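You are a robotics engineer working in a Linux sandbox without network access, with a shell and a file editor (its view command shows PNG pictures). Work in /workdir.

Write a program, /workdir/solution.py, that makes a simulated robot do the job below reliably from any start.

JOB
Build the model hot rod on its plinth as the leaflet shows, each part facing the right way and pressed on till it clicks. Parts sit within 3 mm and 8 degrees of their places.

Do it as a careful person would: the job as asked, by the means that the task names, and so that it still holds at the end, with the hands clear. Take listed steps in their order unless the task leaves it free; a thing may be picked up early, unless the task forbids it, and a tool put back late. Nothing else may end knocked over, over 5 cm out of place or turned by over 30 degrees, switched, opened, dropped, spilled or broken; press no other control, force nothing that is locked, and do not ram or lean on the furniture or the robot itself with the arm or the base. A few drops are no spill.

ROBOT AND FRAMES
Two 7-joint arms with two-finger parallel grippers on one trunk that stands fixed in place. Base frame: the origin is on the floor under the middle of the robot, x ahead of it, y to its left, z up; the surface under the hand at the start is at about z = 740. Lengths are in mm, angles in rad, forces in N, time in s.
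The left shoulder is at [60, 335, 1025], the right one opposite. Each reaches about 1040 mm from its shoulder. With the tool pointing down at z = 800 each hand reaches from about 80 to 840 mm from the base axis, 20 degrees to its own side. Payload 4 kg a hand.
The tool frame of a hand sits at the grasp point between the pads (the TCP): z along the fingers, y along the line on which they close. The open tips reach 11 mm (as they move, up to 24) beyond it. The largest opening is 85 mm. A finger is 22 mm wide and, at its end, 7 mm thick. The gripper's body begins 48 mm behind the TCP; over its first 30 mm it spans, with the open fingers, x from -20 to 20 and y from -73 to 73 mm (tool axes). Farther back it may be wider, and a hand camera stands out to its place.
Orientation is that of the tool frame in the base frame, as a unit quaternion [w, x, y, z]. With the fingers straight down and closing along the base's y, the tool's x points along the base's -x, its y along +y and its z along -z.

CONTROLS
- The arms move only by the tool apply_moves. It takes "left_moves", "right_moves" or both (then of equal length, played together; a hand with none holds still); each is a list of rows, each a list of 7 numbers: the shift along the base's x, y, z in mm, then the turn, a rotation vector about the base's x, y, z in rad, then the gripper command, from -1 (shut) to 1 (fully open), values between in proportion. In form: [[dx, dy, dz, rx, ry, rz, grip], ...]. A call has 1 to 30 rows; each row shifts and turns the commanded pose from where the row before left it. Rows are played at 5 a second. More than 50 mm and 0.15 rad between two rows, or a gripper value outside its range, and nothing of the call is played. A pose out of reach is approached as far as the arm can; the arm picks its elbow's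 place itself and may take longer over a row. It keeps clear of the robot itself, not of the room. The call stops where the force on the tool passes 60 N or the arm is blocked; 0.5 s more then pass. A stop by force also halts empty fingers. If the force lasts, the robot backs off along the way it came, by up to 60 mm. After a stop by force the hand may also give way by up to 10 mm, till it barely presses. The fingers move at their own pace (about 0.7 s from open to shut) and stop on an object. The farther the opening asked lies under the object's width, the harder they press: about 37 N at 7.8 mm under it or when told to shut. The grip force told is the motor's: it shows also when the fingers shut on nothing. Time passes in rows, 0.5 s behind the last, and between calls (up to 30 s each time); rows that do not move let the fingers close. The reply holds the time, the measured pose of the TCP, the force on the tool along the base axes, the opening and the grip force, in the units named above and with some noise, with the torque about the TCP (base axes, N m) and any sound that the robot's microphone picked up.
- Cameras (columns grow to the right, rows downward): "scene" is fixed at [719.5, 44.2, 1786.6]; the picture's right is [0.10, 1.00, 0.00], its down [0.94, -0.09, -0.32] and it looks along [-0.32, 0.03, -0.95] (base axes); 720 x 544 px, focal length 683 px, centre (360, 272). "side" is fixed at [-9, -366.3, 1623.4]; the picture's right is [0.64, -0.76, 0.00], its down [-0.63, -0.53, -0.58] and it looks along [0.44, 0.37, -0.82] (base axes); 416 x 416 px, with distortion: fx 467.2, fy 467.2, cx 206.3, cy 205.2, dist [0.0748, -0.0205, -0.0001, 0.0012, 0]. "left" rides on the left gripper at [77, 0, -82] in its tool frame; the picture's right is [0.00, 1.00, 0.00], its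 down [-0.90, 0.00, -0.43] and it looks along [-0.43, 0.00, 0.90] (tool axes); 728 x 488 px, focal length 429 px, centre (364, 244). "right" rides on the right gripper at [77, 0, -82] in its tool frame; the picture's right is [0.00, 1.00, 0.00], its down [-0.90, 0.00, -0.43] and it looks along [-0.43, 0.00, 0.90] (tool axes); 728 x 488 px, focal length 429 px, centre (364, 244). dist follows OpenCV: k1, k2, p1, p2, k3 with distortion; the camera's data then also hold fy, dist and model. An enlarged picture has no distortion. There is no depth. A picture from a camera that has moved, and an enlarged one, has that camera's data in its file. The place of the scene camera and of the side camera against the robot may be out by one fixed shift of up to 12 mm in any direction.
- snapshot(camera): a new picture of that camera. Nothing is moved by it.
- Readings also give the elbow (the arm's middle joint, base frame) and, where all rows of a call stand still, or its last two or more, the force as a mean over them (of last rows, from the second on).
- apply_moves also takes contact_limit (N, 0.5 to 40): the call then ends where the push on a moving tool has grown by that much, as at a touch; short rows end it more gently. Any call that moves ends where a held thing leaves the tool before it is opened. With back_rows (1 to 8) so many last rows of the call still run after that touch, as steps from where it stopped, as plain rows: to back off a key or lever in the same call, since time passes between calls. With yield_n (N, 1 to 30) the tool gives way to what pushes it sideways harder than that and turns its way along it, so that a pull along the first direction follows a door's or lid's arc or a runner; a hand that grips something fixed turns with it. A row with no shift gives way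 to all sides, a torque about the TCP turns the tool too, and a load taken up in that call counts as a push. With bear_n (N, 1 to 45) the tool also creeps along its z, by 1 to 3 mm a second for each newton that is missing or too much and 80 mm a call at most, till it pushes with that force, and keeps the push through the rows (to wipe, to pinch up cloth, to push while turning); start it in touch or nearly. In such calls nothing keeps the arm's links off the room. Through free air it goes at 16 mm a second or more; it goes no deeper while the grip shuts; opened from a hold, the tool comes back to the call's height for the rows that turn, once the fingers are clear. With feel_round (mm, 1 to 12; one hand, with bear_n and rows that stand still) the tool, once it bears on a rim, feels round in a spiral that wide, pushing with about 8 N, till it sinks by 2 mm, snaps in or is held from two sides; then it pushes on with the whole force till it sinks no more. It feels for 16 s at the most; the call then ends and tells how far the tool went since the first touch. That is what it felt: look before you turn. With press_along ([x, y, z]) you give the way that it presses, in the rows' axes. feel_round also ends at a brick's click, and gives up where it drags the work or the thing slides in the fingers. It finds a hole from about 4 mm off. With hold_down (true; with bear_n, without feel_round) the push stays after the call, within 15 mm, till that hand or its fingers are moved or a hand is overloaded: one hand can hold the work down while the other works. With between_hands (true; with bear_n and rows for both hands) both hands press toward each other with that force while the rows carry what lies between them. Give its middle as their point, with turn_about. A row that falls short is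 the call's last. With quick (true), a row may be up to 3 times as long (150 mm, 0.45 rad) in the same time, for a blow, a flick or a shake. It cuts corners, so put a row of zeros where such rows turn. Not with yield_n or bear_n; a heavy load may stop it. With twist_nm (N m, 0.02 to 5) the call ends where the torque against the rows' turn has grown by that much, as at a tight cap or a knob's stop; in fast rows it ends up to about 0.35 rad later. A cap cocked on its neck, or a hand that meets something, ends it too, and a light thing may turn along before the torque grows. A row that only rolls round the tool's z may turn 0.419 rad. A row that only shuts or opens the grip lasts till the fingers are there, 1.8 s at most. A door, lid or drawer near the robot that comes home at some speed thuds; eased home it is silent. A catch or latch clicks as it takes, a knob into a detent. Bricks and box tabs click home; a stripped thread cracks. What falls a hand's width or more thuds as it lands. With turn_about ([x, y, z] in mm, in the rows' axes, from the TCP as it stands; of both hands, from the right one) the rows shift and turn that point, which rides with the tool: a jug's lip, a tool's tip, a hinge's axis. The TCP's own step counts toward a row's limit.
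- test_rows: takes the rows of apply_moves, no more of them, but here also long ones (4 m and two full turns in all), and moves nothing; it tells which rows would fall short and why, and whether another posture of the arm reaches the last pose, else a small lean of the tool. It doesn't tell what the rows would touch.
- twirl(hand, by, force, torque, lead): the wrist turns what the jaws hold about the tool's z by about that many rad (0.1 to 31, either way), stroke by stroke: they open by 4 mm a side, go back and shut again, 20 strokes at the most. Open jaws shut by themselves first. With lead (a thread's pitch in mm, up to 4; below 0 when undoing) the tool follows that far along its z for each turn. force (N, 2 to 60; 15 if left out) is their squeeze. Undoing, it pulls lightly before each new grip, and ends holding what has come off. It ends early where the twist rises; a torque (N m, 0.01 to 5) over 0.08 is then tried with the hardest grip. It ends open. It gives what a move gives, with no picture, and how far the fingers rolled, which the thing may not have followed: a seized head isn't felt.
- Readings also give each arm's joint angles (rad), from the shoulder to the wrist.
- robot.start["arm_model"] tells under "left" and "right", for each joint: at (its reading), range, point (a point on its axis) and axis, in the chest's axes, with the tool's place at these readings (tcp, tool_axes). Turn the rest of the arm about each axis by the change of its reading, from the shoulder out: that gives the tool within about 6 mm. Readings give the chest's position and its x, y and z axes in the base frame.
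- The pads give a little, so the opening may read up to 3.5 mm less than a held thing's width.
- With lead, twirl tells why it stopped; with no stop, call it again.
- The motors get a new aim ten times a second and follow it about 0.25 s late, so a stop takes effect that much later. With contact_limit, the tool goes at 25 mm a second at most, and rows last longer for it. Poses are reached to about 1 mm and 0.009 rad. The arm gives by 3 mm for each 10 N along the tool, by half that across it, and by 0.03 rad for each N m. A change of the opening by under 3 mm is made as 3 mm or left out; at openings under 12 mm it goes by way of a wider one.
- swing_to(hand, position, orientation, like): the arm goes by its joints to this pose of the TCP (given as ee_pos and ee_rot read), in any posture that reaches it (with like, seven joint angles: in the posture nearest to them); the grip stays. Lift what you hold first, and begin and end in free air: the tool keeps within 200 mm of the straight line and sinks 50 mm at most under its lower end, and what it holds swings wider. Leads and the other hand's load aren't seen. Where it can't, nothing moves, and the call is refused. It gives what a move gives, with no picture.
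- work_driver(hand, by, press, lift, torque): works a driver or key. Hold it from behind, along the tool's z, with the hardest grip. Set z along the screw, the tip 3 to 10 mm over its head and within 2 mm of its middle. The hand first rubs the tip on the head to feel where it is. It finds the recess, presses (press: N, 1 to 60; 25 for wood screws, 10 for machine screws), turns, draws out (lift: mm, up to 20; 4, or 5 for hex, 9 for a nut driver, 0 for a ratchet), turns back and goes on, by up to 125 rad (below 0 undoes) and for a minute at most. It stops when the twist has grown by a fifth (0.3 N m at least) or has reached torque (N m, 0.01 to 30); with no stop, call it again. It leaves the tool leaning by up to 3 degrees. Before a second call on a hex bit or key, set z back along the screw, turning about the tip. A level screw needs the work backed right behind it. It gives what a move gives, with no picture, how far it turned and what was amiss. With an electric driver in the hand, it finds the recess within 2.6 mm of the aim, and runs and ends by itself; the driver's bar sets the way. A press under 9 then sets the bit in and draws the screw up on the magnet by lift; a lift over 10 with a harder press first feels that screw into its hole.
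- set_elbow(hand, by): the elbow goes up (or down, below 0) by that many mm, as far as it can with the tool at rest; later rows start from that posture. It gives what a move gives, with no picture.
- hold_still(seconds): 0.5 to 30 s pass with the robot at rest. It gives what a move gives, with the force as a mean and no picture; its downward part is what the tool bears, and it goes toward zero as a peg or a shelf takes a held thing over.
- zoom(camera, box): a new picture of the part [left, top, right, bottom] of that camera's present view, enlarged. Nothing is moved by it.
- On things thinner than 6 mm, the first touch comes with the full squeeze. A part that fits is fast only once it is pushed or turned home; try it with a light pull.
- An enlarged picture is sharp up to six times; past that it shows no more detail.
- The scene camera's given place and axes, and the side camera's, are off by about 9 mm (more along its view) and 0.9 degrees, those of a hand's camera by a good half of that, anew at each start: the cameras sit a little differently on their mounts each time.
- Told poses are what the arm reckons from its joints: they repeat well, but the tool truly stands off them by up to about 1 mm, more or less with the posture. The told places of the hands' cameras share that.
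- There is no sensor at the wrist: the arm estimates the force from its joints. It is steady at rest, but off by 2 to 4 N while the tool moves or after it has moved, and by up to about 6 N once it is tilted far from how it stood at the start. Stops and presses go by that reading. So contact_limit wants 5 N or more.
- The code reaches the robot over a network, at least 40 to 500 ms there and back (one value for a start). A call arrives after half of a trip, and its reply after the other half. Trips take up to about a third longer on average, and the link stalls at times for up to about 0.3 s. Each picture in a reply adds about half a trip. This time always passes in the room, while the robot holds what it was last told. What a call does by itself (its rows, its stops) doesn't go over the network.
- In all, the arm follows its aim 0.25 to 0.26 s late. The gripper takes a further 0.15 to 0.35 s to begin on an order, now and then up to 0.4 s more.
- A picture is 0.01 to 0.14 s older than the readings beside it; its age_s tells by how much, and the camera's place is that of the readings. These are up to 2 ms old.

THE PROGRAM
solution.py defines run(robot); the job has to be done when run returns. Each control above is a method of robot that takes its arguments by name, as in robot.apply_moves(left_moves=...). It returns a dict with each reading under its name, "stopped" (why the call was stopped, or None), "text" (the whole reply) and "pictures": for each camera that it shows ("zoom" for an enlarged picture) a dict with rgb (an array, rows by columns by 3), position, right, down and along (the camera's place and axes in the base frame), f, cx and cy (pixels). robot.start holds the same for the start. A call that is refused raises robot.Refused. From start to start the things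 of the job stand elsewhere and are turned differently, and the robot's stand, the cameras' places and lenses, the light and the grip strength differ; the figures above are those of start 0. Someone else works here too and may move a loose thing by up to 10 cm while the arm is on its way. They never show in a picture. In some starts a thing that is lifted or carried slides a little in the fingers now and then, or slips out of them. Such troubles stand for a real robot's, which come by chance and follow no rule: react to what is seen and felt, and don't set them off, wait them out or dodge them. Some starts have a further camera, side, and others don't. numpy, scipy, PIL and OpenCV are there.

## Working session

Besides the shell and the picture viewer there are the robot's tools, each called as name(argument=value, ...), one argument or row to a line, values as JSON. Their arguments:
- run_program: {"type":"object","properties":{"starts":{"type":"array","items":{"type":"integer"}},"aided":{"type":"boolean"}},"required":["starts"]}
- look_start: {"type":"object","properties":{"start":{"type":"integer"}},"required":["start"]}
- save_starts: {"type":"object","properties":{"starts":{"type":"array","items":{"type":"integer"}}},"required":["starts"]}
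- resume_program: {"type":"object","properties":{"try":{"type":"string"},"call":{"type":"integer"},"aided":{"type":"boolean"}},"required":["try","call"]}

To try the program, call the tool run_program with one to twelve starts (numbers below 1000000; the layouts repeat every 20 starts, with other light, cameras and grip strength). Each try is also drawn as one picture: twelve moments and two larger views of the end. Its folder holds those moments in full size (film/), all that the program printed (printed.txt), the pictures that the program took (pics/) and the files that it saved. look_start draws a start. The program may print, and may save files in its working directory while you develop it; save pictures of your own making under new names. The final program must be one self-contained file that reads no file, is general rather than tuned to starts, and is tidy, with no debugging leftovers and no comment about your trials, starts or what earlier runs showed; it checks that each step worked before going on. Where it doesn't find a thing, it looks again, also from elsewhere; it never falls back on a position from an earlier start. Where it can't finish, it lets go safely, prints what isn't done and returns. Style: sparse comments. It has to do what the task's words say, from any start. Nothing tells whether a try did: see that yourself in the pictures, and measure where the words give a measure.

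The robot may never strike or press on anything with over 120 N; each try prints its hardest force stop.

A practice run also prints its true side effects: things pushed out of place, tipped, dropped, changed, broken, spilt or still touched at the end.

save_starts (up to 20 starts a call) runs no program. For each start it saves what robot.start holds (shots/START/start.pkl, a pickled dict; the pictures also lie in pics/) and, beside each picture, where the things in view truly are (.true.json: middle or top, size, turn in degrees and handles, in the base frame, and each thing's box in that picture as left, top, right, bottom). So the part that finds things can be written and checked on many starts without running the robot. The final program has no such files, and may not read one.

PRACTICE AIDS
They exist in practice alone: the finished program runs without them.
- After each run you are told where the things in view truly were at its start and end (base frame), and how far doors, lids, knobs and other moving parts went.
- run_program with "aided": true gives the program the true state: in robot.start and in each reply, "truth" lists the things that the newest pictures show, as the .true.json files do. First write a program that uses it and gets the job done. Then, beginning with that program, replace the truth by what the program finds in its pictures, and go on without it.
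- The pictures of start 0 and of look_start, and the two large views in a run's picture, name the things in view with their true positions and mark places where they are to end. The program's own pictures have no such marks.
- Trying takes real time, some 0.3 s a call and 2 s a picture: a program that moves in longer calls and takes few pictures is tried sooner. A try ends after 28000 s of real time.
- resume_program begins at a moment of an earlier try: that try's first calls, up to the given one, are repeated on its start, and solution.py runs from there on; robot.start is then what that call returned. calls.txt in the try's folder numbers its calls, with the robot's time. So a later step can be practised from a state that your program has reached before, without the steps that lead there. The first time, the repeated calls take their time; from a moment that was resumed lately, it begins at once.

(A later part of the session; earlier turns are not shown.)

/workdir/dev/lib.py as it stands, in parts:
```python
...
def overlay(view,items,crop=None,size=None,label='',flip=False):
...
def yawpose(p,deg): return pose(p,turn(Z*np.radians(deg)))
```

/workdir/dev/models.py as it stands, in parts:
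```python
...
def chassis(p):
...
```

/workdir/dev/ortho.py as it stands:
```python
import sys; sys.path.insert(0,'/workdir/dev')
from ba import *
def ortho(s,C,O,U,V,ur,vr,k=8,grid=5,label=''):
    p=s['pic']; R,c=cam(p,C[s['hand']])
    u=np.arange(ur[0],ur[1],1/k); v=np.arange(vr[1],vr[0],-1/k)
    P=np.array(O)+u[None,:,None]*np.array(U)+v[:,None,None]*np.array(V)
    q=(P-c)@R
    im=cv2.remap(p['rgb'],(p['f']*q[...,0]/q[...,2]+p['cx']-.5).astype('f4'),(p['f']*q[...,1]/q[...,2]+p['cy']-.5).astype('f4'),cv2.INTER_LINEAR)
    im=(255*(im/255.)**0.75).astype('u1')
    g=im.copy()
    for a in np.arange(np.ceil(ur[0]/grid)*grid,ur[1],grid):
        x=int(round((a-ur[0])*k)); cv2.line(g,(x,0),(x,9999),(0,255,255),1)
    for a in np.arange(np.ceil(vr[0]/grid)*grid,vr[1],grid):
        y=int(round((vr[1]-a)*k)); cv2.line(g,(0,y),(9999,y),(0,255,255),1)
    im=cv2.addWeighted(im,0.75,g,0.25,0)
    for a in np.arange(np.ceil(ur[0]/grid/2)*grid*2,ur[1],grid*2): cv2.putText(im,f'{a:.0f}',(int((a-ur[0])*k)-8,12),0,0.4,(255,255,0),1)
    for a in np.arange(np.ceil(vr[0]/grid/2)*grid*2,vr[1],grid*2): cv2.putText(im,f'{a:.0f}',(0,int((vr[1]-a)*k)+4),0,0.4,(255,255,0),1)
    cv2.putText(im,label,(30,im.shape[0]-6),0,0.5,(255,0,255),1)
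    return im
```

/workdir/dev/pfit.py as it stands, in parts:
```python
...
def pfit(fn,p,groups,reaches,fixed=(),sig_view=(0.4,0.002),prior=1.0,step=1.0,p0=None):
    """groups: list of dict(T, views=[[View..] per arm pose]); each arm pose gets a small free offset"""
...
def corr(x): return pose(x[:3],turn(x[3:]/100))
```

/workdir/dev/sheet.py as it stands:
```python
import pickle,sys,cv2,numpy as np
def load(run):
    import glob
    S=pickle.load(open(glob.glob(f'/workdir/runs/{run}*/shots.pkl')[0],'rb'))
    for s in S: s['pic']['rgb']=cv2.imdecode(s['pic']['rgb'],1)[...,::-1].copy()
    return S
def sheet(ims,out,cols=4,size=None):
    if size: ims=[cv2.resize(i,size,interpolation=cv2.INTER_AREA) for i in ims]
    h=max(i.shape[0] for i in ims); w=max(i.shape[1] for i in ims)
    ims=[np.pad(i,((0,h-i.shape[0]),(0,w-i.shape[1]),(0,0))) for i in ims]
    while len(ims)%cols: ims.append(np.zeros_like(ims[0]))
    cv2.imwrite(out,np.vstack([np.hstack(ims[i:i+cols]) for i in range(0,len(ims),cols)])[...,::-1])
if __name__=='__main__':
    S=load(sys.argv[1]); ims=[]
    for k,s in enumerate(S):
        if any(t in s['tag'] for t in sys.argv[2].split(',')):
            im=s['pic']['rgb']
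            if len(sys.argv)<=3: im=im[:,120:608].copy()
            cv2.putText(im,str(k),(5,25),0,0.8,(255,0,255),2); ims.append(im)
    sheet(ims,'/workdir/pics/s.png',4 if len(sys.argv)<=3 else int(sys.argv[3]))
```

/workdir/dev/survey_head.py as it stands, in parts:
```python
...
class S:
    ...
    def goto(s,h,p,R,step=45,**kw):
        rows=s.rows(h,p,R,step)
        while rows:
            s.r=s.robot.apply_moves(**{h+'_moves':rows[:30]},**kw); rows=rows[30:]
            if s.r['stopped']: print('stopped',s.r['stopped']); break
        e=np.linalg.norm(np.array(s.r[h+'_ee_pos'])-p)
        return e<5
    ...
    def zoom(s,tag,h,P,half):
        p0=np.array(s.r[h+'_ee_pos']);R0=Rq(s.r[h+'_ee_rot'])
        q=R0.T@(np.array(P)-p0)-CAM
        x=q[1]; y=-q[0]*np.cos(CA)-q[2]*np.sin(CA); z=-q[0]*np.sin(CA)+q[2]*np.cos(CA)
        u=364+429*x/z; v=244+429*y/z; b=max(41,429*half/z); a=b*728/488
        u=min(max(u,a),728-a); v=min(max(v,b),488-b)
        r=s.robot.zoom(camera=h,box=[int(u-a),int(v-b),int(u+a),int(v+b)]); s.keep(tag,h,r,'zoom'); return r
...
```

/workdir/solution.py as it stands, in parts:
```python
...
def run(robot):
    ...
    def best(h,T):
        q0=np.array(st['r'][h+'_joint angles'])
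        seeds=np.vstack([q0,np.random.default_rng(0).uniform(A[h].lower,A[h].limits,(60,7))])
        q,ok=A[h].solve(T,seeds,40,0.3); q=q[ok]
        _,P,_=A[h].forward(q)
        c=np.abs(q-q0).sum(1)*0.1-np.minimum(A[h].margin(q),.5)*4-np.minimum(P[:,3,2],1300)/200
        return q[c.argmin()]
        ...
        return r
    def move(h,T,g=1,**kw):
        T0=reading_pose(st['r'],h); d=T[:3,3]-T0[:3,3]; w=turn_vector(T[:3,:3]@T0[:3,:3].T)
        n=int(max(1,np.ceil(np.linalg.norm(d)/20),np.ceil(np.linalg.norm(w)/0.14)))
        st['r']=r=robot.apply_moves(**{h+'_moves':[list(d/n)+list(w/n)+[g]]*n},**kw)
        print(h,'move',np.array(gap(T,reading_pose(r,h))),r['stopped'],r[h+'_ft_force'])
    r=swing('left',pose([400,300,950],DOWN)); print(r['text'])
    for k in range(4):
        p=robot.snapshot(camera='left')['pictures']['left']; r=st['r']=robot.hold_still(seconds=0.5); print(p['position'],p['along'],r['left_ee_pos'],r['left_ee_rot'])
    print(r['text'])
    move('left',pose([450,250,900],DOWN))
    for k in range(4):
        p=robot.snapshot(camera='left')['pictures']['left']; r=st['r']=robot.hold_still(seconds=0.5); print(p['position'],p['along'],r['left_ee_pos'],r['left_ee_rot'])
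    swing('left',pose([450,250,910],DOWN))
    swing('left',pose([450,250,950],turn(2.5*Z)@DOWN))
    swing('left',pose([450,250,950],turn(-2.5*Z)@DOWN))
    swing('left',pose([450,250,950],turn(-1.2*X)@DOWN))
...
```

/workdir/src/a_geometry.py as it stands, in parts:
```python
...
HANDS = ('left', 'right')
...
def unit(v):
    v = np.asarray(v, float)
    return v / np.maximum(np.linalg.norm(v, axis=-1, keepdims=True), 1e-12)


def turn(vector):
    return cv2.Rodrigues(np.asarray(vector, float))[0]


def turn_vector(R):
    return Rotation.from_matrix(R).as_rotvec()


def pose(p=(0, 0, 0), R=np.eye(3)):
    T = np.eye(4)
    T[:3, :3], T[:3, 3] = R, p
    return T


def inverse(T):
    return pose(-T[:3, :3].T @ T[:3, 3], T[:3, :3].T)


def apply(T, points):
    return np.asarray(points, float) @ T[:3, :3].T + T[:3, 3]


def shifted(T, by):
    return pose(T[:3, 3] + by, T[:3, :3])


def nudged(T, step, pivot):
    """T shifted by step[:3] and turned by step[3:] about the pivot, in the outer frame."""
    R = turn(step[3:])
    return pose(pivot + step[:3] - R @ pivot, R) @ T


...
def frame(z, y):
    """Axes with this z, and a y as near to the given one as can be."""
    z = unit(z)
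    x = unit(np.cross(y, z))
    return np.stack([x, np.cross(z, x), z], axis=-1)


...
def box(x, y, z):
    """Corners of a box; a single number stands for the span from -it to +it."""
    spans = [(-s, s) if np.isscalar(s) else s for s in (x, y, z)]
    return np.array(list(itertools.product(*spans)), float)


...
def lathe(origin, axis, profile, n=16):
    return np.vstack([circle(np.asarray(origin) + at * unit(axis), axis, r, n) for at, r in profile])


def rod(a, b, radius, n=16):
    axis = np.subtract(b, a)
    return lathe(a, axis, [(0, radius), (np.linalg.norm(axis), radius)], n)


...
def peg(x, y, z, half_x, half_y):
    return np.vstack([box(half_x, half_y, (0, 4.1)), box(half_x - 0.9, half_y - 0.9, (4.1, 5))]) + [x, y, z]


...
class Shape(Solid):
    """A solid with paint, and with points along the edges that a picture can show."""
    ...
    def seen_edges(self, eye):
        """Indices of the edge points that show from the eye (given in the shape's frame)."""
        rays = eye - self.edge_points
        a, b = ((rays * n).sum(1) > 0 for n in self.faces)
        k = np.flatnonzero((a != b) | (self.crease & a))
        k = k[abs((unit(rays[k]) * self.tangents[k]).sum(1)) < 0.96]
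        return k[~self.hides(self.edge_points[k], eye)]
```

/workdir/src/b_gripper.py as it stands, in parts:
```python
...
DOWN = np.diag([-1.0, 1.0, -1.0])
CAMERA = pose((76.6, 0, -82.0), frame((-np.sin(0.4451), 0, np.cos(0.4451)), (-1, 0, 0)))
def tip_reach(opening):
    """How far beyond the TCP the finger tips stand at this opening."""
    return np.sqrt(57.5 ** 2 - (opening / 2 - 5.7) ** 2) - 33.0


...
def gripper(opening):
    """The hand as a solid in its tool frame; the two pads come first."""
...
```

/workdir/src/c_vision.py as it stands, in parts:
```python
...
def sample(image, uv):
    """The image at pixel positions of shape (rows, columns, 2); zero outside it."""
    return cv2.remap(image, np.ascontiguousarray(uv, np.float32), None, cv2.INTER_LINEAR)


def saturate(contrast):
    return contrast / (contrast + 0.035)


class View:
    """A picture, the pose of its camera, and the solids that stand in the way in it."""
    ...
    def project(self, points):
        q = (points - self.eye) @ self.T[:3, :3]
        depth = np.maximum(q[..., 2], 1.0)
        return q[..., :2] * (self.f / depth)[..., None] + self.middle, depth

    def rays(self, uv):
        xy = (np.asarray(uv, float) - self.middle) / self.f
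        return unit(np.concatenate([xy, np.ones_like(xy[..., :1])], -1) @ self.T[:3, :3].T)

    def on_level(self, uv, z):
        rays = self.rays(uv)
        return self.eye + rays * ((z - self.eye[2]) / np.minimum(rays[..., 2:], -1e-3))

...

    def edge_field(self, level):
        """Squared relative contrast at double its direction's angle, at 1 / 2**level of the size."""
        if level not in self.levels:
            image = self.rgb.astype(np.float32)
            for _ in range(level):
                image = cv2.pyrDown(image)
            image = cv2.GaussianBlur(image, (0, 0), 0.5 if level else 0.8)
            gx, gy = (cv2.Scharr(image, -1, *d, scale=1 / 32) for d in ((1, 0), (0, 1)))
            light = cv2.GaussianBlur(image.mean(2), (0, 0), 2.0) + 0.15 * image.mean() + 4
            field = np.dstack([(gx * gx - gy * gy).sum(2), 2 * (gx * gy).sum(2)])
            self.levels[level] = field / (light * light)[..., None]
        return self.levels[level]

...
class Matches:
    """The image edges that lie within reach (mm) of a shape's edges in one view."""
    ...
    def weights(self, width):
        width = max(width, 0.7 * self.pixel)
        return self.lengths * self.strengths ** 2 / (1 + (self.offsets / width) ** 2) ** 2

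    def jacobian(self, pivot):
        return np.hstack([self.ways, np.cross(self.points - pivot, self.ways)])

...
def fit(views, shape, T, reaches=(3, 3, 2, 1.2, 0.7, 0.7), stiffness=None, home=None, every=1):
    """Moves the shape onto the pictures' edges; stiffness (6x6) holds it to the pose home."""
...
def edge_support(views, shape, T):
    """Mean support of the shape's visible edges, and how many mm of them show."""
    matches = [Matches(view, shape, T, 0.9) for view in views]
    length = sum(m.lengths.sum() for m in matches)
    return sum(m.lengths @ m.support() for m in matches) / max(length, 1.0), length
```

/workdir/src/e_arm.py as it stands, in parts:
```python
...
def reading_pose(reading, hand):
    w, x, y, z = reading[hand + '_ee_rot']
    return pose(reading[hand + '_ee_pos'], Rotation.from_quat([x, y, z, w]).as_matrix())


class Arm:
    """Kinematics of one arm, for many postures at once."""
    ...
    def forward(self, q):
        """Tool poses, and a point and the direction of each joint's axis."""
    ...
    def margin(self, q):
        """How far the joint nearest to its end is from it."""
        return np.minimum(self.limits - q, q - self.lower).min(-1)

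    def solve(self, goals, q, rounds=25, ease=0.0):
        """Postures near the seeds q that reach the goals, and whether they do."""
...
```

```bash
cd /workdir; grep -v '^\(left\|right\)_\|chest\|^time' runs/006_start0/printed.txt | head -8; python3 - <<'EOF'
import sys; sys.path.insert(0,'/workdir/dev')
from ortho import *
S=load('005'); C=pickle.load(open('dev/cal005.pkl','rb'))
# plane of the leaflet from matched features
W=[s for s in S if s['tag'] in('plinth','stand')]
sift=cv2.SIFT_create(3000,contrastThreshold=0.02); F=[]
for s in W:
    k,d=sift.detectAndCompute(cv2.cvtColor(s['pic']['rgb'],cv2.COLOR_RGB2GRAY),None); F.append((np.array([a.pt for a in k])-.25,d))
PP=[]
for i in range(len(W)):
  for j in range(i):
    m=[a for a,b in cv2.BFMatcher().knnMatch(F[i][1],F[j][1],k=2) if a.distance<.7*b.distance]
    if len(m)<8: continue
    c1,d1=rays(W[i]['pic'],C[W[i]['hand']],F[i][0][[q.queryIdx for q in m]]); c2,d2=rays(W[j]['pic'],C[W[j]['hand']],F[j][0][[q.trainIdx for q in m]])
    n=np.cross(d1,d2); nn=np.linalg.norm(n,axis=1); e=n@(c2-c1)/nn; t=(np.cross(c2-c1,d2)*n).sum(1)/nn**2
    P=c1+t[:,None]*d1; PP.append(P[(abs(e)<1)&(nn>.15)&(P[:,0]>680)&(P[:,0]<900)&(abs(P[:,1]-60)<230)&(P[:,2]>750)])
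P=np.vstack(PP); 
for th in (50,10,4,2):
    c=np.median(P,0); n=np.linalg.svd(P-c,full_matrices=False)[2][2]; P=P[abs((P-c)@n-np.median((P-c)@n))<th]
c=P.mean(0); n*=np.sign(n[2]); print(len(P),c,n,np.degrees(np.arcsin(n[2])))
U=np.cross([0,0,1],n);U/=np.linalg.norm(U);V=np.cross(n,U); O=c-V*(c[2]-740)/V[2]; print(O,U,V)
import json
def L(f):
    p=json.load(open(f+'.json')); p={k:np.array(v) for k,v in p.items()}; p['rgb']=cv2.imread(f+'.png')[...,::-1].copy(); return p
ims=[ortho(dict(pic=L('runs/003_start0/pics/005_left'),hand='left'),C,O,U,V,(-280,280),(-40,380),1.3,20)]
ims.append(ortho(dict(pic=L('shots/0/pics/000_left'),hand='left'),C,[0,0,748],[0,1,0],[1,0,0],(100,560),(280,700),1.3,10))
ims.append(ortho(dict(pic=L('shots/0/pics/000_right'),hand='right'),C,[0,0,748],[0,1,0],[1,0,0],(-420,-20),(280,700),1.3,10))
sheet(ims,'pics/s.png',3)
EOF
```

```text
left dq 0.75 sim 2.8 real 0.8 [-0.001 -0.002 -0.     0.001  0.001 -0.001 -0.003] [0.51  0.003] None
[ 323.8  300.3 1032. ] [ 0.432  0.004 -0.902] [400.1, 299.9, 950.2] [0.001, -0.001, 1.0, 0.001]
[ 323.8  300.  1032.3] [ 0.432  0.004 -0.902] [400.1, 299.9, 950.2] [0.001, -0.001, 1.0, 0.001]
[ 323.8  300.  1032.2] [ 0.432  0.004 -0.902] [400.1, 299.9, 950.2] [0.001, -0.001, 1.0, 0.001]
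[ 323.8  300.  1032.2] [ 0.432  0.004 -0.902] [400.1, 299.9, 950.2] [0.001, -0.001, 1.0, 0.001]
left move [0.707 0.005] None [0.0, -0.4, 0.1]
[373.3 249.7 981.8] [ 0.431  0.004 -0.902] [449.7, 249.7, 899.7] [0.001, -0.001, 1.0, 0.001]
[373.4 249.8 981.8] [ 0.432  0.004 -0.902] [449.7, 249.7, 899.7] [0.001, -0.001, 1.0, 0.001]
5414 [704.759  74.639 796.4  ] [-0.855  0.079  0.512] 30.8160616591193
[671.261  77.748 740.   ] [-0.092 -0.996  0.   ] [ 0.51  -0.047  0.859]
```

View /workdir/pics/s.png

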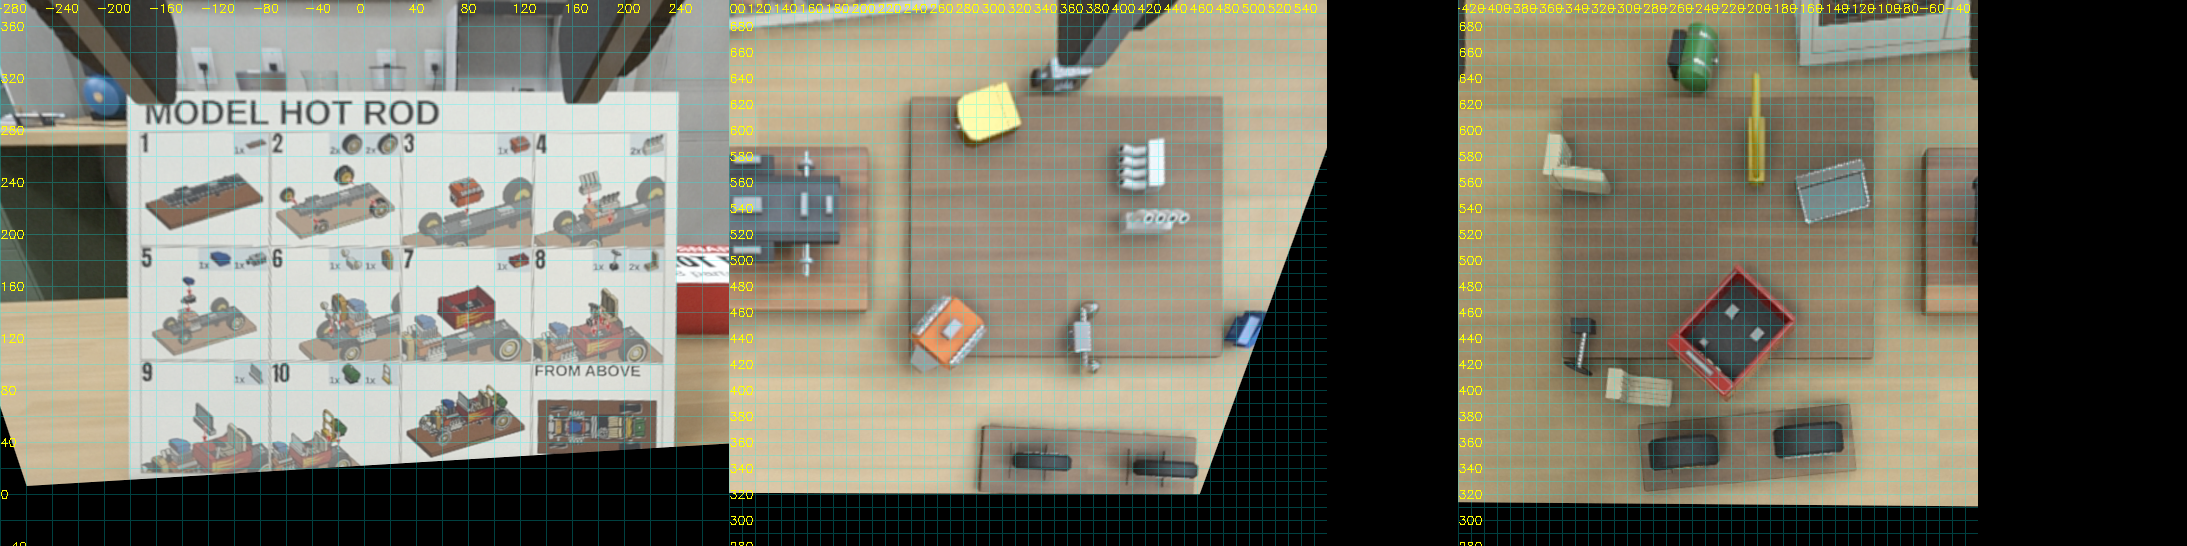

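```bash
cd /workdir; python3 - <<'EOF'
import sys; sys.path.insert(0,'/workdir/dev')
from pfit import *
st=pickle.load(open('shots/0/start.pkl','rb'))
v=View(st['pictures']['scene']); print(v.on_level([[565,150],[545,38],[110,192],[100,65],[0,272],[719,207]],896.5),v.on_level([[0,272],[719,207]],740))
S=load('005'); C=pickle.load(open('dev/cal005.pkl','rb'))
V=[View(s['pic'],corr(C[s['hand']])) for s in S[:64]]
p,T,off=pickle.load(open('dev/chassis.pkl','rb'))
p.update(fx=-88.5,fz=38,fc0=31.5,fc1=34.5,sr=2.5,fe=43.5,far=2.5,rar=4,rx=75.5,rz=43,rc0=29.5,rc1=32.5,re=50,p0=-50,p1=40,cr=6.5)
g=dict(T=T,off=off,views=[V[k:k+4] for k in range(0,64,4)])
sh=pfit(chassis,p,[g],[1.5,1.5,1,1,.7,.5,.5,.5],fixed=['px','zd'],sig_view=(1,.003),prior=.3)
pickle.dump((p,g['T'],g['off']),open('dev/chassis.pkl','wb'))
sheet([overlay(V[k],[(sh,nudged(g['T'],g['off'][k//4],apply(g['T'],sh.centre)))],flip=True) for k in (19,17)],'pics/s.png',2)
EOF
```

```text
[[ 259.7   391.37  896.5 ]
 [  63.27  398.27  896.5 ]
 [ 263.4  -270.73  896.5 ]
 [  46.14 -290.39  896.5 ]
 [ 370.66 -418.89  896.5 ]
 [ 370.75  591.73  896.5 ]] [[ 309.33 -500.31  740.  ]
 [ 309.43  688.    740.  ]]
chassis sup 0.63 py=61.87 pz=15.70 dx0=-111.15 dx1=109.01 dy=17.24 rx0=-112.05 rx1=110.03 ry=22.78 rz0=41.31 rz1=48.45 ex0=-66.04 ex1=-30.26 ey=37.14 ez0=44.14 ez1=48.94 exx=-48.39 exy=31.27 exa=9.13 exb=2.42 fx=-88.31 fz=37.69 fc0=32.71 cr=6.37 fc1=33.48 sr=2.18 fe=43.72 st=1.12? sr2=1.83 rx=76.20 rz=42.89 rc0=30.17 rc1=32.95 re=50.79 far=2.50 rar=3.97 p0=-50.14 pr=5.91 p1=40.09 lax=-104.75 laa=2.54 lab=6.03 rax=-87.65 raa=2.54 rab=8.06 enx=-48.40 ena=10.10 enb=5.02 box=26.14 boa=14.12 bob=8.06 rox=73.44 roa=2.56 rob=10.04 tax=97.58 taa=4.08 tab=5.96
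```

View /workdir/pics/s.png

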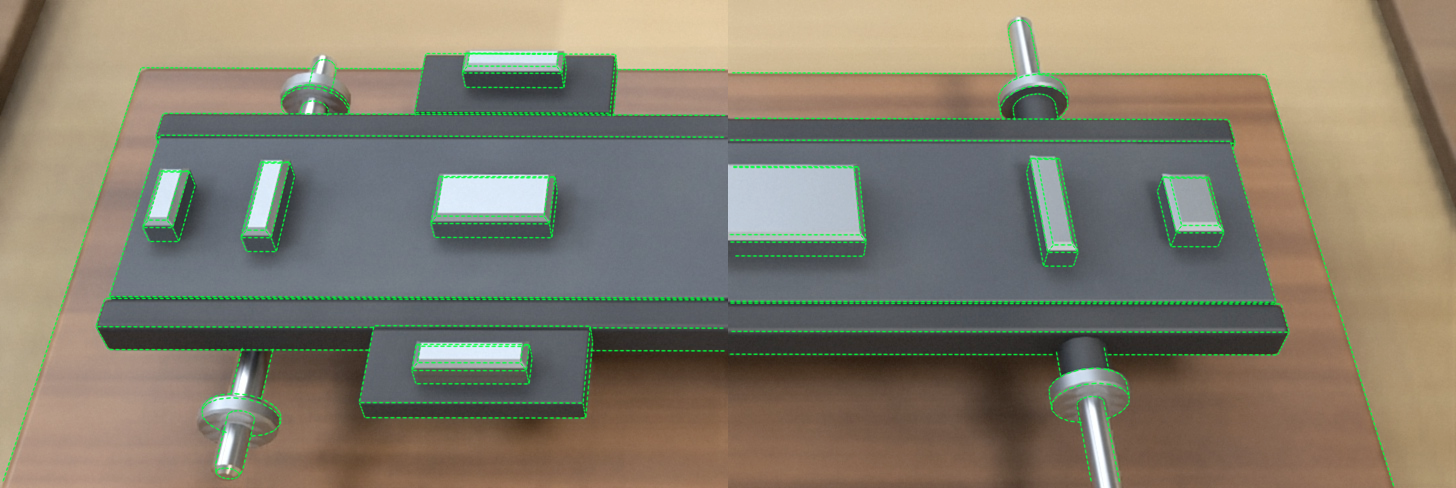

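```bash
cd /workdir; cat > src/b_kit.py <<'EOF'


# ---------------------------------------------------------------- the kit
# The car's nose points along -x. A part's origin is the middle of its socket's mouth.

TABLE, BOARD, DECK = 740.0, 8.0, 49.0
FRONT_AXLE, REAR_AXLE = (-87.8, 33.5, 37.8), (75.7, 32.7, 42.9)


def chassis_shape():
    pieces = [('wood', box(134.3, 61.5, (0, 15.7))), ('frame', box((-110.4, 108.3), 17.1, (45, DECK)))]
    pieces += [('steel', peg(x, 0, DECK, a, b)) for x, a, b in (
        (-104, 2.5, 6), (-87, 2.5, 8), (-48, 10, 5), (26, 14, 8), (73, 2.5, 10), (97, 4, 6))]
    pieces += [('black', rod((x, 0, 15.7), (x, 0, 45), 5.9)) for x in (-50, 40)]
    for (x, y, z), radius, end, paint in ((FRONT_AXLE, 2.5, 43.4, 'steel'), (REAR_AXLE, 4, 50.5, 'frame')):
        pieces.append((paint, rod((x, 2.7 - y, z), (x, y - 2.7, z), radius)))
        for out in (Y, -Y):
            pieces += [('steel', lathe((x, 0, z), out, [(y - 2.7, 6.4), (y, 6.4)])),
                       ('steel', lathe((x, 0, z), out, [(y, 2.5), (end - 1.3, 2.5), (end, 1.6)]))]
    for s in (1, -1):
        pieces += [('frame', box((-111.3, 109.3), (s * 17.1, s * 22.6), (41.4, 48.45))),
                   ('frame', box((-65.6, -30.1), (s * 22.6, s * 36.9), (44.2, DECK))),
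                   ('steel', peg(-48, s * 31, DECK, 9, 2.45))]
    return Shape(pieces, step=2.5)


def stand_shape():
    lean = turn(0.535 * Y)
    cells = [box((0, 0), (y - 100, y), (z, z + 88))[[0, 1, 3, 2]] @ lean.T
             for y in (200, 100, 0, -100) for z in (14, 102, 190)]
    return Shape([('white', box((0, 3), 210, (3, 309)) @ lean.T)], cells, step=8)


CHASSIS, STAND = chassis_shape(), stand_shape()
MAT = Shape([('wood', box(99.6, 119.6, (0, BOARD)))], step=5)
RACK = Shape([('wood', box(25.6, 81.6, (0, BOARD)))], step=5)
EOF
mv src/b_gripper.py src/d_gripper.py
cat >> src/d_gripper.py <<'EOF'


def hand_spheres(opening):
    """Rows of x, y, z and radius that cover the hand."""
    y, tip = opening / 2, tip_reach(opening)
    sides = [(0, y + 6, tip - 9, 15), (0, y + 7, tip - 28, 16), (0, y + 16, tip - 48, 23),
             (0, 52, -74, 29), (55, 24, -152, 35)]
    return np.array([(x, s * y, z, r) for x, y, z, r in sides for s in (1, -1)] + [
        (0, 0, -72, 33), (0, 0, -120, 44), (0, 0, -170, 46), (-42, 0, -103, 30), (81, 0, -100, 29)])
EOF
cat > src/f_hand.py <<'EOF'


class Trouble(Exception):
    """A step did not go as planned."""


class Hand:
    """One arm with its gripper and camera."""

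    def __init__(self, cell, name):
        self.cell, self.name, self.arm = cell, name, Arm(cell.reading, name)
        self.side = 1 if name == 'left' else -1
        self.correction = np.eye(4)
        self.command = 85.0
        self.held, self.hold = None, None
        self.seeds = np.random.default_rng(1).uniform(self.arm.lower, self.arm.limits, (400, 7))
        self.seeds[:, 1] = abs(self.seeds[:, 1]) * 0.6
        self.seeds[:, 0] *= 0.4
        self.seeds[:, 2] *= 0.5

    @property
    def other(self):
        return self.cell.hands[HANDS[self.side > 0]]

    @property
    def T(self):
        return reading_pose(self.cell.reading, self.name)

    @property
    def q(self):
        return np.array(self.cell.reading[self.name + '_joint angles'])

    @property
    def opening(self):
        return float(np.clip(self.cell.reading[self.name + '_grip_width'], 0, 85))

    @property
    def force(self):
        return np.array(self.cell.reading[self.name + '_ft_force'])

    def spheres(self, q, load=None):
        """Centres and radii of spheres round the arm, the hand and its load, for each posture."""
        T, joints, _ = self.arm.forward(q)
        local = hand_spheres(self.opening)
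        if load is None and self.held:
            load = np.r_[apply(self.hold, self.held.shape.centre), self.held.shape.radius]
        if load is not None:
            local = np.vstack([local, load])
        links = [joints[:, a] + t * (joints[:, b] - joints[:, a])
                 for a, b, n in ((1, 3, 6), (3, 5, 6), (5, 6, 2)) for t in np.arange(1, n + 1) / n]
        centres = local[:, :3] @ T[:, :3, :3].transpose(0, 2, 1) + T[:, None, :3, 3]
        radii = np.r_[local[:, 3], [52] * 5, 66, [50] * 5, 58, 48, 44]
        return np.concatenate([centres, np.stack(links, 1)], 1), radii

    def clearance(self, q, first=0, other_q=None):
        """Room between the spheres (from the given one on) and the things or the other arm."""
        centres, radii = self.spheres(q)
        centres, radii = centres[:, first:], radii[first:]
        room = self.cell.room(centres.reshape(-1, 3)).reshape(len(centres), -1) - radii
        theirs, their_radii = self.other.spheres(self.other.q if other_q is None else other_q)
        apart = np.linalg.norm(centres[:, :, None] - theirs[0], axis=3) - their_radii
        return np.minimum(room, apart.min(2) - radii).min(1)

    def strain(self, q):
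        """What speaks against a posture: joints near their ends, a straight arm, a low elbow, a long way."""
        elbow = self.arm.forward(q)[1][:, 3]
        return (40 * np.maximum(0.45 - self.arm.margin(q), 0) ** 2 + 3 * np.maximum(0.7 - q[:, 3], 0)
                + np.maximum(1330 - elbow[:, 2], 0) / 120 + np.maximum(230 - self.side * elbow[:, 1], 0) / 80
                + 2 * np.maximum(0.25 - abs(q[:, 5]), 0) + 0.12 * abs(q - self.q).sum(1))

    def postures(self, goals, seeds=10, room=10, first=0):
        """For each tool pose the easiest clear posture and its strain (inf if there is none)."""
        goals = np.reshape(goals, (-1, 4, 4))
        starts = np.vstack([self.q, self.seeds[:seeds - 1]])
        q, reached = self.arm.solve(np.repeat(goals, seeds, 0), np.tile(starts, (len(goals), 1)), 30, ease=0.35)
        cost = np.full(len(q), np.inf)
        k = np.flatnonzero(reached & (self.arm.margin(q) > 0.08))
        if len(k):
            cost[k] = np.where(self.clearance(q[k], first) > room, self.strain(q[k]), np.inf)
        best = np.arange(len(goals)) * seeds + cost.reshape(-1, seeds).argmin(1)
        return q[best], cost[best]

    def is_clear(self, a, b, room):
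        """Whether the swing between two postures keeps its distance, less so near its ends."""
        q = np.linspace(a, b, int(abs(b - a).max() / 0.05) + 3)
        found = self.clearance(q)
        tool = self.spheres(q)[0][:, :2].mean(1)
        allowed = [found[k] - 3 + 0.15 * np.linalg.norm(tool - tool[k], axis=1) for k in (0, -1)]
        return bool((found >= np.minimum(room, np.minimum(*allowed))).all())

    def route(self, goal, room=25):
        """Postures that lead to the goal, the goal last."""
        start = self.q
        if self.is_clear(start, goal, room):
            return [goal]
        ends = np.array([start, goal])
        tools = self.arm.forward(ends)[0]
        ways = [(-30, 0, 70), (-80, 0, 150), (-120, 100 * self.side, 220)]
        lifted = [self.arm.solve(np.array([shifted(T, way) for T in tools]), ends) for way in ways]
        routes = [[q[k] for k in picks] for q, ok in lifted for picks in ([0], [1], [0, 1]) if ok[picks].all()]
        rng = np.random.default_rng(0)
        for spread in np.linspace(0.3, 1.0, 40):
            via = (start + goal) / 2 + rng.normal(0, spread, 7) * [0.6, 0.5, 0.6, 0.5, 1, 1, 0.5]
            via = np.clip(via, self.arm.lower + 0.2, self.arm.limits - 0.2)
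            routes += [[via]] + [[q[0], via, q[1]] for q, ok in lifted[1:2] if ok.all()]
        for vias in routes:
            stops = [start, *vias, goal]
            if (self.clearance(np.array(vias)) > room).all() and all(
                    self.is_clear(a, b, room) for a, b in zip(stops, stops[1:])):
                return stops[1:]
        raise Trouble(f'no clear way for the {self.name} arm')

    def swing(self, goal, splits=2):
        T = self.arm.forward(goal)[0][0]
        path = self.arm.forward(np.linspace(self.q, goal, 9))[0][:, :3, 3]
        if splits == 0 or np.linalg.norm(path - np.linspace(path[0], path[-1], 9), axis=1).max() < 60:
            x, y, z, w = Rotation.from_matrix(T[:3, :3]).as_quat()
            try:
                return self.cell.call('swing_to', hand=self.name, position=T[:3, 3].tolist(),
                                      orientation=[w, x, y, z], like=goal.tolist())
            except self.cell.robot.Refused as refusal:
                if splits == 0:
                    raise Trouble(f'swing refused: {refusal}')
        self.swing((self.q + goal) / 2, splits - 1)
        return self.swing(goal, splits - 1)

    def travel(self, goal):
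        """Goes to a posture through free air."""
        for stop in self.route(goal):
            reply = self.swing(stop)
            if reply['stopped']:
                raise Trouble(f'the {self.name} arm was stopped: {reply["stopped"]}')

    def rows(self, shift, twist=np.zeros(3), step=30.0, count=1):
        n = int(max(count, np.ceil(np.linalg.norm(shift) / step), np.ceil(np.linalg.norm(twist) / 0.12)))
        return [(np.r_[shift, twist] / n).tolist() + [self.command / 42.5 - 1]] * n

    def play(self, rows, **options):
        while True:
            reply = self.cell.call('apply_moves', **{self.name + '_moves': rows[:30]}, **options)
            rows = rows[30:]
            if reply['stopped'] or not rows:
                return reply

    def move(self, T, step=30.0, **options):
        """Goes to a tool pose in a straight line."""
        now = self.T
        twist = turn_vector(T[:3, :3] @ now[:3, :3].T)
        return self.play(self.rows(T[:3, 3] - now[:3, 3], twist, step), **options)

    def shift(self, by, step=30.0, **options):
        return self.play(self.rows(np.asarray(by, float), step=step), **options)

    def set_opening(self, opening):
        self.command = float(np.clip(opening, 0, 85))
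        return self.play(self.rows(np.zeros(3), count=3))

    def look(self, point=None, radius=None, settle=True):
        """A picture from this hand: the whole view, or enlarged round a point."""
        if settle:
            self.cell.call('hold_still', seconds=0.5)
        if point is None:
            picture = self.cell.robot.snapshot(camera=self.name)['pictures'][self.name]
        else:
            wide = self.cell.robot.start['pictures'][self.name]
            size = np.array(wide['rgb'].shape[1::-1])
            q = apply(inverse(self.T @ CAMERA @ self.correction), point)
            half = np.clip(wide['f'] * radius / q[2], size[1] / 12, size[1] / 2) * size / size[1]
            middle = np.clip(wide['f'] * q[:2] / q[2] + [wide['cx'], wide['cy']], half, size - half)
            region = [int(v) for v in np.r_[middle - half, middle + half].round()]
            picture = self.cell.robot.zoom(camera=self.name, box=region)['pictures']['zoom']
        view = View(picture, self.correction)
        view.hand, view.tool = self, view.told @ inverse(CAMERA)
        view.blockers = [(gripper(round(self.opening)), view.tool)]
        return view

    def go_view(self, point, direction, distance, rolls=None, high=0.1):
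        """Takes the camera to where it sees the point along the direction, high in its picture."""
        upright = frame(direction, -X if abs(direction[0]) < 0.99 else -Z)
        rolls = np.arange(12) * np.pi / 6 if rolls is None else rolls
        eye = point - distance * unit(direction)
        goals = [pose(eye, upright @ turn(roll * Z) @ turn(-high * X)) @ inverse(CAMERA) for roll in rolls]
        q, cost = self.postures(np.array(goals), seeds=4, room=25)
        for k in np.argsort(cost)[:3]:
            if cost[k] < 9:
                try:
                    self.travel(q[k])
                    return True
                except Trouble:
                    continue
        return False

    def park(self):
        goals = [pose((330, 400 * self.side, 1010), turn(a * Z) @ DOWN) for a in np.arange(8) * np.pi / 4]
        if np.linalg.norm(self.T[:3, 3] - goals[0][:3, 3]) > 20:
            q, cost = self.postures(np.array(goals), seeds=4)
            self.travel(q[cost.argmin()])
EOF
cat > src/g_layout.py <<'EOF'


# ---------------------------------------------------------------- finding the big things

class Plan:
    """The pictures projected onto level planes, on a grid of the table."""
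    CELL, LOW, HIGH = 3.0, np.array([120.0, -640.0]), np.array([1020.0, 720.0])

    def __init__(self, views):
        self.views, self.fields = views, {}
        self.xy = np.stack(np.meshgrid(*map(np.arange, self.LOW, self.HIGH, [self.CELL] * 2), indexing='ij'), -1)

    def field(self, z):
        """Edge directions (at the double angle) on which the pictures agree at this height."""
        if z not in self.fields:
            total, count = 0, 0
            for view in self.views:
                uv = view.project(np.dstack([self.xy, np.full(self.xy.shape[:2], z)]))[0]
                image = sample(cv2.GaussianBlur(view.rgb, (0, 0), 1.0), uv).astype(np.float32)
                valid = cv2.erode(sample(view.free_pixels(), uv), np.ones((5, 5))) > 0
                gx, gy = (cv2.Scharr(image, -1, *d, scale=1 / 32) for d in ((0, 1), (1, 0)))
                field = np.dstack([(gx * gx - gy * gy).sum(2), 2 * (gx * gy).sum(2)])
                size = np.linalg.norm(field, axis=2) + 1e-6
                weight = saturate(0.4 * np.sqrt(size) / (image.mean(2) + 15)) * valid / size
                total, count = total + field * weight[..., None], count + valid
            self.fields[z] = cv2.GaussianBlur(np.float32(total / (count[..., None] + 0.3)), (0, 0), 1.3)
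        return self.fields[z]

    def sweep(self, shape, yaws, count):
        """The likeliest upright poses of a shape on the table, by its level edges."""
        k = shape.seen_edges(np.array([-900.0, 0, 3000]))
        k = k[abs(shape.tangents[k, 2]) < 0.1]
        heights = (shape.edge_points[k, 2] / 8).round() * 8
        reach = int((shape.radius + np.linalg.norm(shape.centre[:2])) / self.CELL) + 1
        scores = np.zeros((len(yaws),) + self.xy.shape[:2], np.float32)
        for height in np.unique(heights):
            level = k[heights == height]
            if shape.lengths[level].sum() < 0.06 * shape.lengths[k].sum():
                continue
            field = self.field(TABLE + round(shape.edge_points[level, 2].mean()))
            for score, yaw in zip(scores, yaws):
                R = turn(yaw * Z)
                cells = (shape.edge_points[level] @ R.T / self.CELL).round().astype(int) + reach
                angle = 2 * np.arctan2(*(shape.tangents[level] @ R.T).T[1::-1])
                for channel, weight in enumerate((-np.cos(angle), -np.sin(angle))):
                    kernel = np.zeros((2 * reach + 1,) * 2, np.float32)
                    np.add.at(kernel, (cells[:, 0], cells[:, 1]), weight * shape.lengths[level])
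                    score += cv2.filter2D(field[..., channel], -1, kernel, borderType=cv2.BORDER_CONSTANT)
        found = []
        for _ in range(count):
            a, i, j = np.unravel_index(scores.argmax(), scores.shape)
            found.append(pose((*self.xy[i, j], TABLE), turn(yaws[a] * Z)))
            scores[max(a - 3, 0):a + 4, max(i - 8, 0):i + 9, max(j - 8, 0):j + 9] = -np.inf
        return found


ON_TABLE = np.diag([0, 0, 30.0, 3e6, 3e6, 0])


def best_fits(views, shape, guesses, reaches=(12, 12, 8, 6, 4, 3, 2)):
    """The guesses fitted to the pictures, as (support, pose), the best first."""
    fitted = [fit(views, shape, T, reaches, ON_TABLE) for T in guesses]
    return sorted([(edge_support(views, shape, T)[0], T) for T in fitted], key=lambda found: -found[0])


def calibrate(views, T, reaches=(4, 3, 2, 1.5, 1, 0.7, 0.7)):
    """Finds how each hand's camera sits on its mount, and the plinth's pose, from views of the chassis.

    Each view is also allowed the small error with which the arm reckons its pose.
    """
    hands = list({view.hand.name: view.hand for view in views}.values())
    slips = [np.zeros(6) for _ in views]
    n = 6 * (1 + len(hands) + len(views))
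    for reach in reaches:
        pivot = apply(T, CHASSIS.centre)
        H, g = np.zeros((n, n)), np.zeros(n)

        def hold(block, stiffness, away):
            k = np.arange(6) + 6 * block
            H[k, k] += stiffness
            g[k] += stiffness * away

        hold(0, np.array([1e-3, 1e-3, 0.3, 1e6, 1e6, 1]), np.r_[0, 0, TABLE - T[2, 3], np.cross(T[:3, 2], Z)])
        for i, hand in enumerate(hands):
            hold(1 + i, np.repeat([0.01, 3e3], 3), -np.r_[hand.correction[:3, 3], turn_vector(hand.correction[:3, :3])])
        for i, (view, slip) in enumerate(zip(views, slips)):
            hold(1 + len(hands) + i, np.repeat([1.0, 1e5], 3), -slip)
            view.T = nudged(view.told @ view.hand.correction, slip, view.tool[:3, 3])
            m = Matches(view, CHASSIS, T, reach)
            R = view.T[:3, :3]
            J = np.hstack([m.jacobian(pivot), -m.jacobian(view.eye) @ np.kron(np.eye(2), R), -m.jacobian(view.tool[:3, 3])])
            k = np.concatenate([np.arange(6) + 6 * b for b in (0, 1 + hands.index(view.hand), 1 + len(hands) + i)])
            w = m.weights(0.5 * reach)
            H[np.ix_(k, k)] += (J.T * w) @ J
            g[k] += J.T @ (w * m.offsets)
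        steps = np.linalg.solve(H, g).reshape(-1, 6)
        T = nudged(T, steps[0], pivot)
        for hand, step in zip(hands, steps[1:]):
            hand.correction = hand.correction @ pose(step[:3], turn(step[3:]))
        for slip, step in zip(slips, steps[1 + len(hands):]):
            slip += step
    return T, slips
EOF
python3 - <<'EOF'
import re
s=open('/workdir/src/c_vision.py').read()
s=s.replace('''    def edge_field(self, level):''','''    def free_pixels(self):
        """255 where no blocker is in the way."""
        free = np.full(self.rgb.shape[:2], 255, np.uint8)
        for solid, T in self.blockers:
            for piece in solid.pieces:
                uv, depth = self.project(apply(T, piece))
                if depth.min() > 15:
                    cv2.fillConvexPoly(free, cv2.convexHull(uv.astype(np.int32)), 0)
        return cv2.erode(free, np.ones((25, 25)))

    def edge_field(self, level):''')
open('/workdir/src/c_vision.py','w').write(s)
EOF
python3 - <<'EOF'
import sys; sys.path.insert(0,'/workdir/dev')
from lib import *
import types
S=load('005'); H={h:types.SimpleNamespace(name=h,correction=np.eye(4)) for h in HANDS}
def mk(p,h,w=85):
    v=View(p); v.hand=H[h]; v.tool=v.told@inverse(CAMERA); v.blockers=[(gripper(w),v.tool)]; return v
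V=[mk(s['pic'],s['hand']) for s in S[:64:4]]
t0=time.time(); T,sl=calibrate(V,yawpose([520,70,740],-90),(10,8,6,4,3,2,1.5,1,.7,.7)); print(time.time()-t0,T,np.array(sl)*[1,1,1,1e3,1e3,1e3])
for h in H.values(): print(h.correction[:3,3],turn_vector(h.correction[:3,:3])*100)
pickle.dump({h:H[h].correction for h in H},open('dev/corr0.pkl','wb'))
ims=[]
for i in range(20):
    st=pickle.load(open(f'shots/{i}/start.pkl','rb')); V=[mk(st['pictures'][h],h) for h in HANDS]
    t0=time.time(); pl=Plan(V); a=best_fits(V,STAND,pl.sweep(STAND,np.radians(np.arange(-24,25,3)),4)); t1=time.time()
    b=best_fits(V,CHASSIS,pl.sweep(CHASSIS,np.radians(np.arange(0,360,4)),4))
    f=lambda a:' '.join('%.2f(%.0f,%.0f,%.0f)'%(s,*T[:2,3],np.degrees(np.arctan2(T[1,0],T[0,0]))) for s,T in a[:2])
    tr=json.load(open(f'shots/{i}/pics/000_scene.true.json'))['things'][0]
    print(i,f(a),'|',f(b),tr['centre'][:2],tr['yaw'],'%.1f %.1f'%(t1-t0,time.time()-t1))
EOF
```

```text
1.4468247890472412 [[  0.     1.    -0.   520.21]
 [ -1.     0.     0.    69.77]
 [  0.     0.     1.   739.96]
 [  0.     0.     0.     1.  ]] [[  0.11  -0.16   0.36   0.5    0.14   0.29]
 [  0.61  -0.12  -0.29   0.31   1.97   0.91]
 [  0.79  -0.02  -0.39   0.03   3.52   0.38]
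 [  0.     0.     0.     0.     0.     0.  ]
 [  0.     0.     0.     0.     0.     0.  ]
 [ -1.33  -0.13  -0.14   0.51  -4.88   2.35]
 [  0.33  -0.26  -0.23   0.51  -0.13  -2.01]
 [ -0.45  -0.22   0.11   0.36  -0.27   0.79]
 [  0.93   0.85   1.48   5.07  -2.03  -0.71]
 [ -0.18   0.33  -0.06   2.61   1.77   0.47]
 [ -0.3    0.38  -0.05   2.8    1.11   0.07]
 [ -0.87   0.75  -0.22   0.83   2.32   1.99]
 [  0.68   0.22   0.9    0.45  -2.58   3.35]
 [ -0.4   -1.44   0.58  -3.17  -0.36   2.25]
 [ -0.6    1.31  -2.17  -2.13   0.83 -10.17]
 [  0.68  -1.49   0.14  -1.26   1.66  -2.92]]
[-4.19  0.07 -1.59] [ 0.67  0.14 -0.21]
[3.24 3.57 2.86] [ 0.69 -0.63 -0.29]
0 0.13(461,127,-2) 0.12(463,169,-1) | 0.25(522,103,89) 0.21(521,76,-92) [520.0, 70.0] -90.0 2.1 4.4
1 0.43(563,133,-0) 0.29(564,112,-0) | 0.48(396,77,-157) 0.12(531,215,-92) [399.0, 83.0] -157.0 2.1 4.4
2 0.35(666,182,0) 0.24(665,231,0) | 0.35(486,152,-5) 0.21(487,155,-1) [482.0, 151.0] -5.0 2.1 4.5
3 0.18(389,-108,-0) 0.17(389,-83,0) | 0.26(595,-42,-88) 0.22(594,-38,92) [599.0, -43.0] -88.0 2.1 4.4
4 0.28(567,27,1) 0.15(565,50,0) | 0.20(407,21,89) 0.15(443,20,88) [403.0, 23.0] 92.0 2.0 4.5
5 0.37(654,77,0) 0.27(655,128,0) | 0.49(498,126,-2) 0.48(498,126,-2) [495.0, 122.0] -2.0 2.7 4.4
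6 0.33(564,62,-4) 0.27(569,88,-4) | 0.16(580,-22,-93) 0.16(550,139,-93) [364.0, 14.0] -42.0 2.1 4.4
7 0.23(337,155,0) 0.23(338,110,0) | 0.37(574,-75,180) 0.29(572,-75,-0) [569.0, -77.0] -180.0 2.1 4.5
8 0.37(611,96,3) 0.20(614,126,3) | 0.45(417,127,-148) 0.30(421,130,32) [420.0, 129.0] -148.0 2.3 5.0
9 0.28(604,125,4) 0.22(607,79,4) | 0.38(430,26,173) 0.27(439,25,-7) [427.0, 29.0] 173.0 2.2 4.7
10 0.39(625,-61,1) 0.26(624,-99,1) | 0.44(456,17,14) 0.33(457,17,-166) [449.0, 15.0] 15.0 2.3 4.5
11 0.28(618,73,-4) 0.26(621,97,-4) | 0.46(470,77,-90) 0.32(471,77,90) [470.0, 70.0] -90.0 2.1 4.4
12 0.29(653,31,-1) 0.18(652,3,-0) | 0.33(492,35,-30) 0.24(492,35,151) [495.0, 28.0] -30.0 2.1 4.5
13 0.28(612,95,-3) 0.22(616,121,-3) | 0.43(440,81,169) 0.34(441,81,-11) [435.0, 79.0] 169.0 2.1 4.4
14 0.44(614,-31,5) 0.22(609,-0,6) | 0.52(426,11,-64) 0.35(426,10,116) [425.0, 12.0] -64.0 2.1 5.0
15 0.24(611,83,1) 0.18(611,51,1) | 0.40(416,102,20) 0.30(418,103,-161) [420.0, 108.0] 20.0 2.0 4.3
16 0.31(667,171,3) 0.21(663,243,4) | 0.35(494,149,-159) 0.28(468,137,-159) [491.0, 149.0] -159.0 2.2 4.4
17 0.34(713,16,1) 0.24(713,70,0) | 0.35(527,23,-17) 0.33(504,28,163) [524.0, 24.0] -17.0 2.1 4.5
18 0.40(668,126,-0) 0.28(669,156,-1) | 0.44(508,83,19) 0.33(506,82,-161) [501.0, 79.0] 19.0 2.1 4.5
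19 0.44(603,16,0) 0.23(603,42,1) | 0.46(436,-1,-22) 0.31(437,-1,159) [442.0, 1.0] -22.0 2.7 4.7
```

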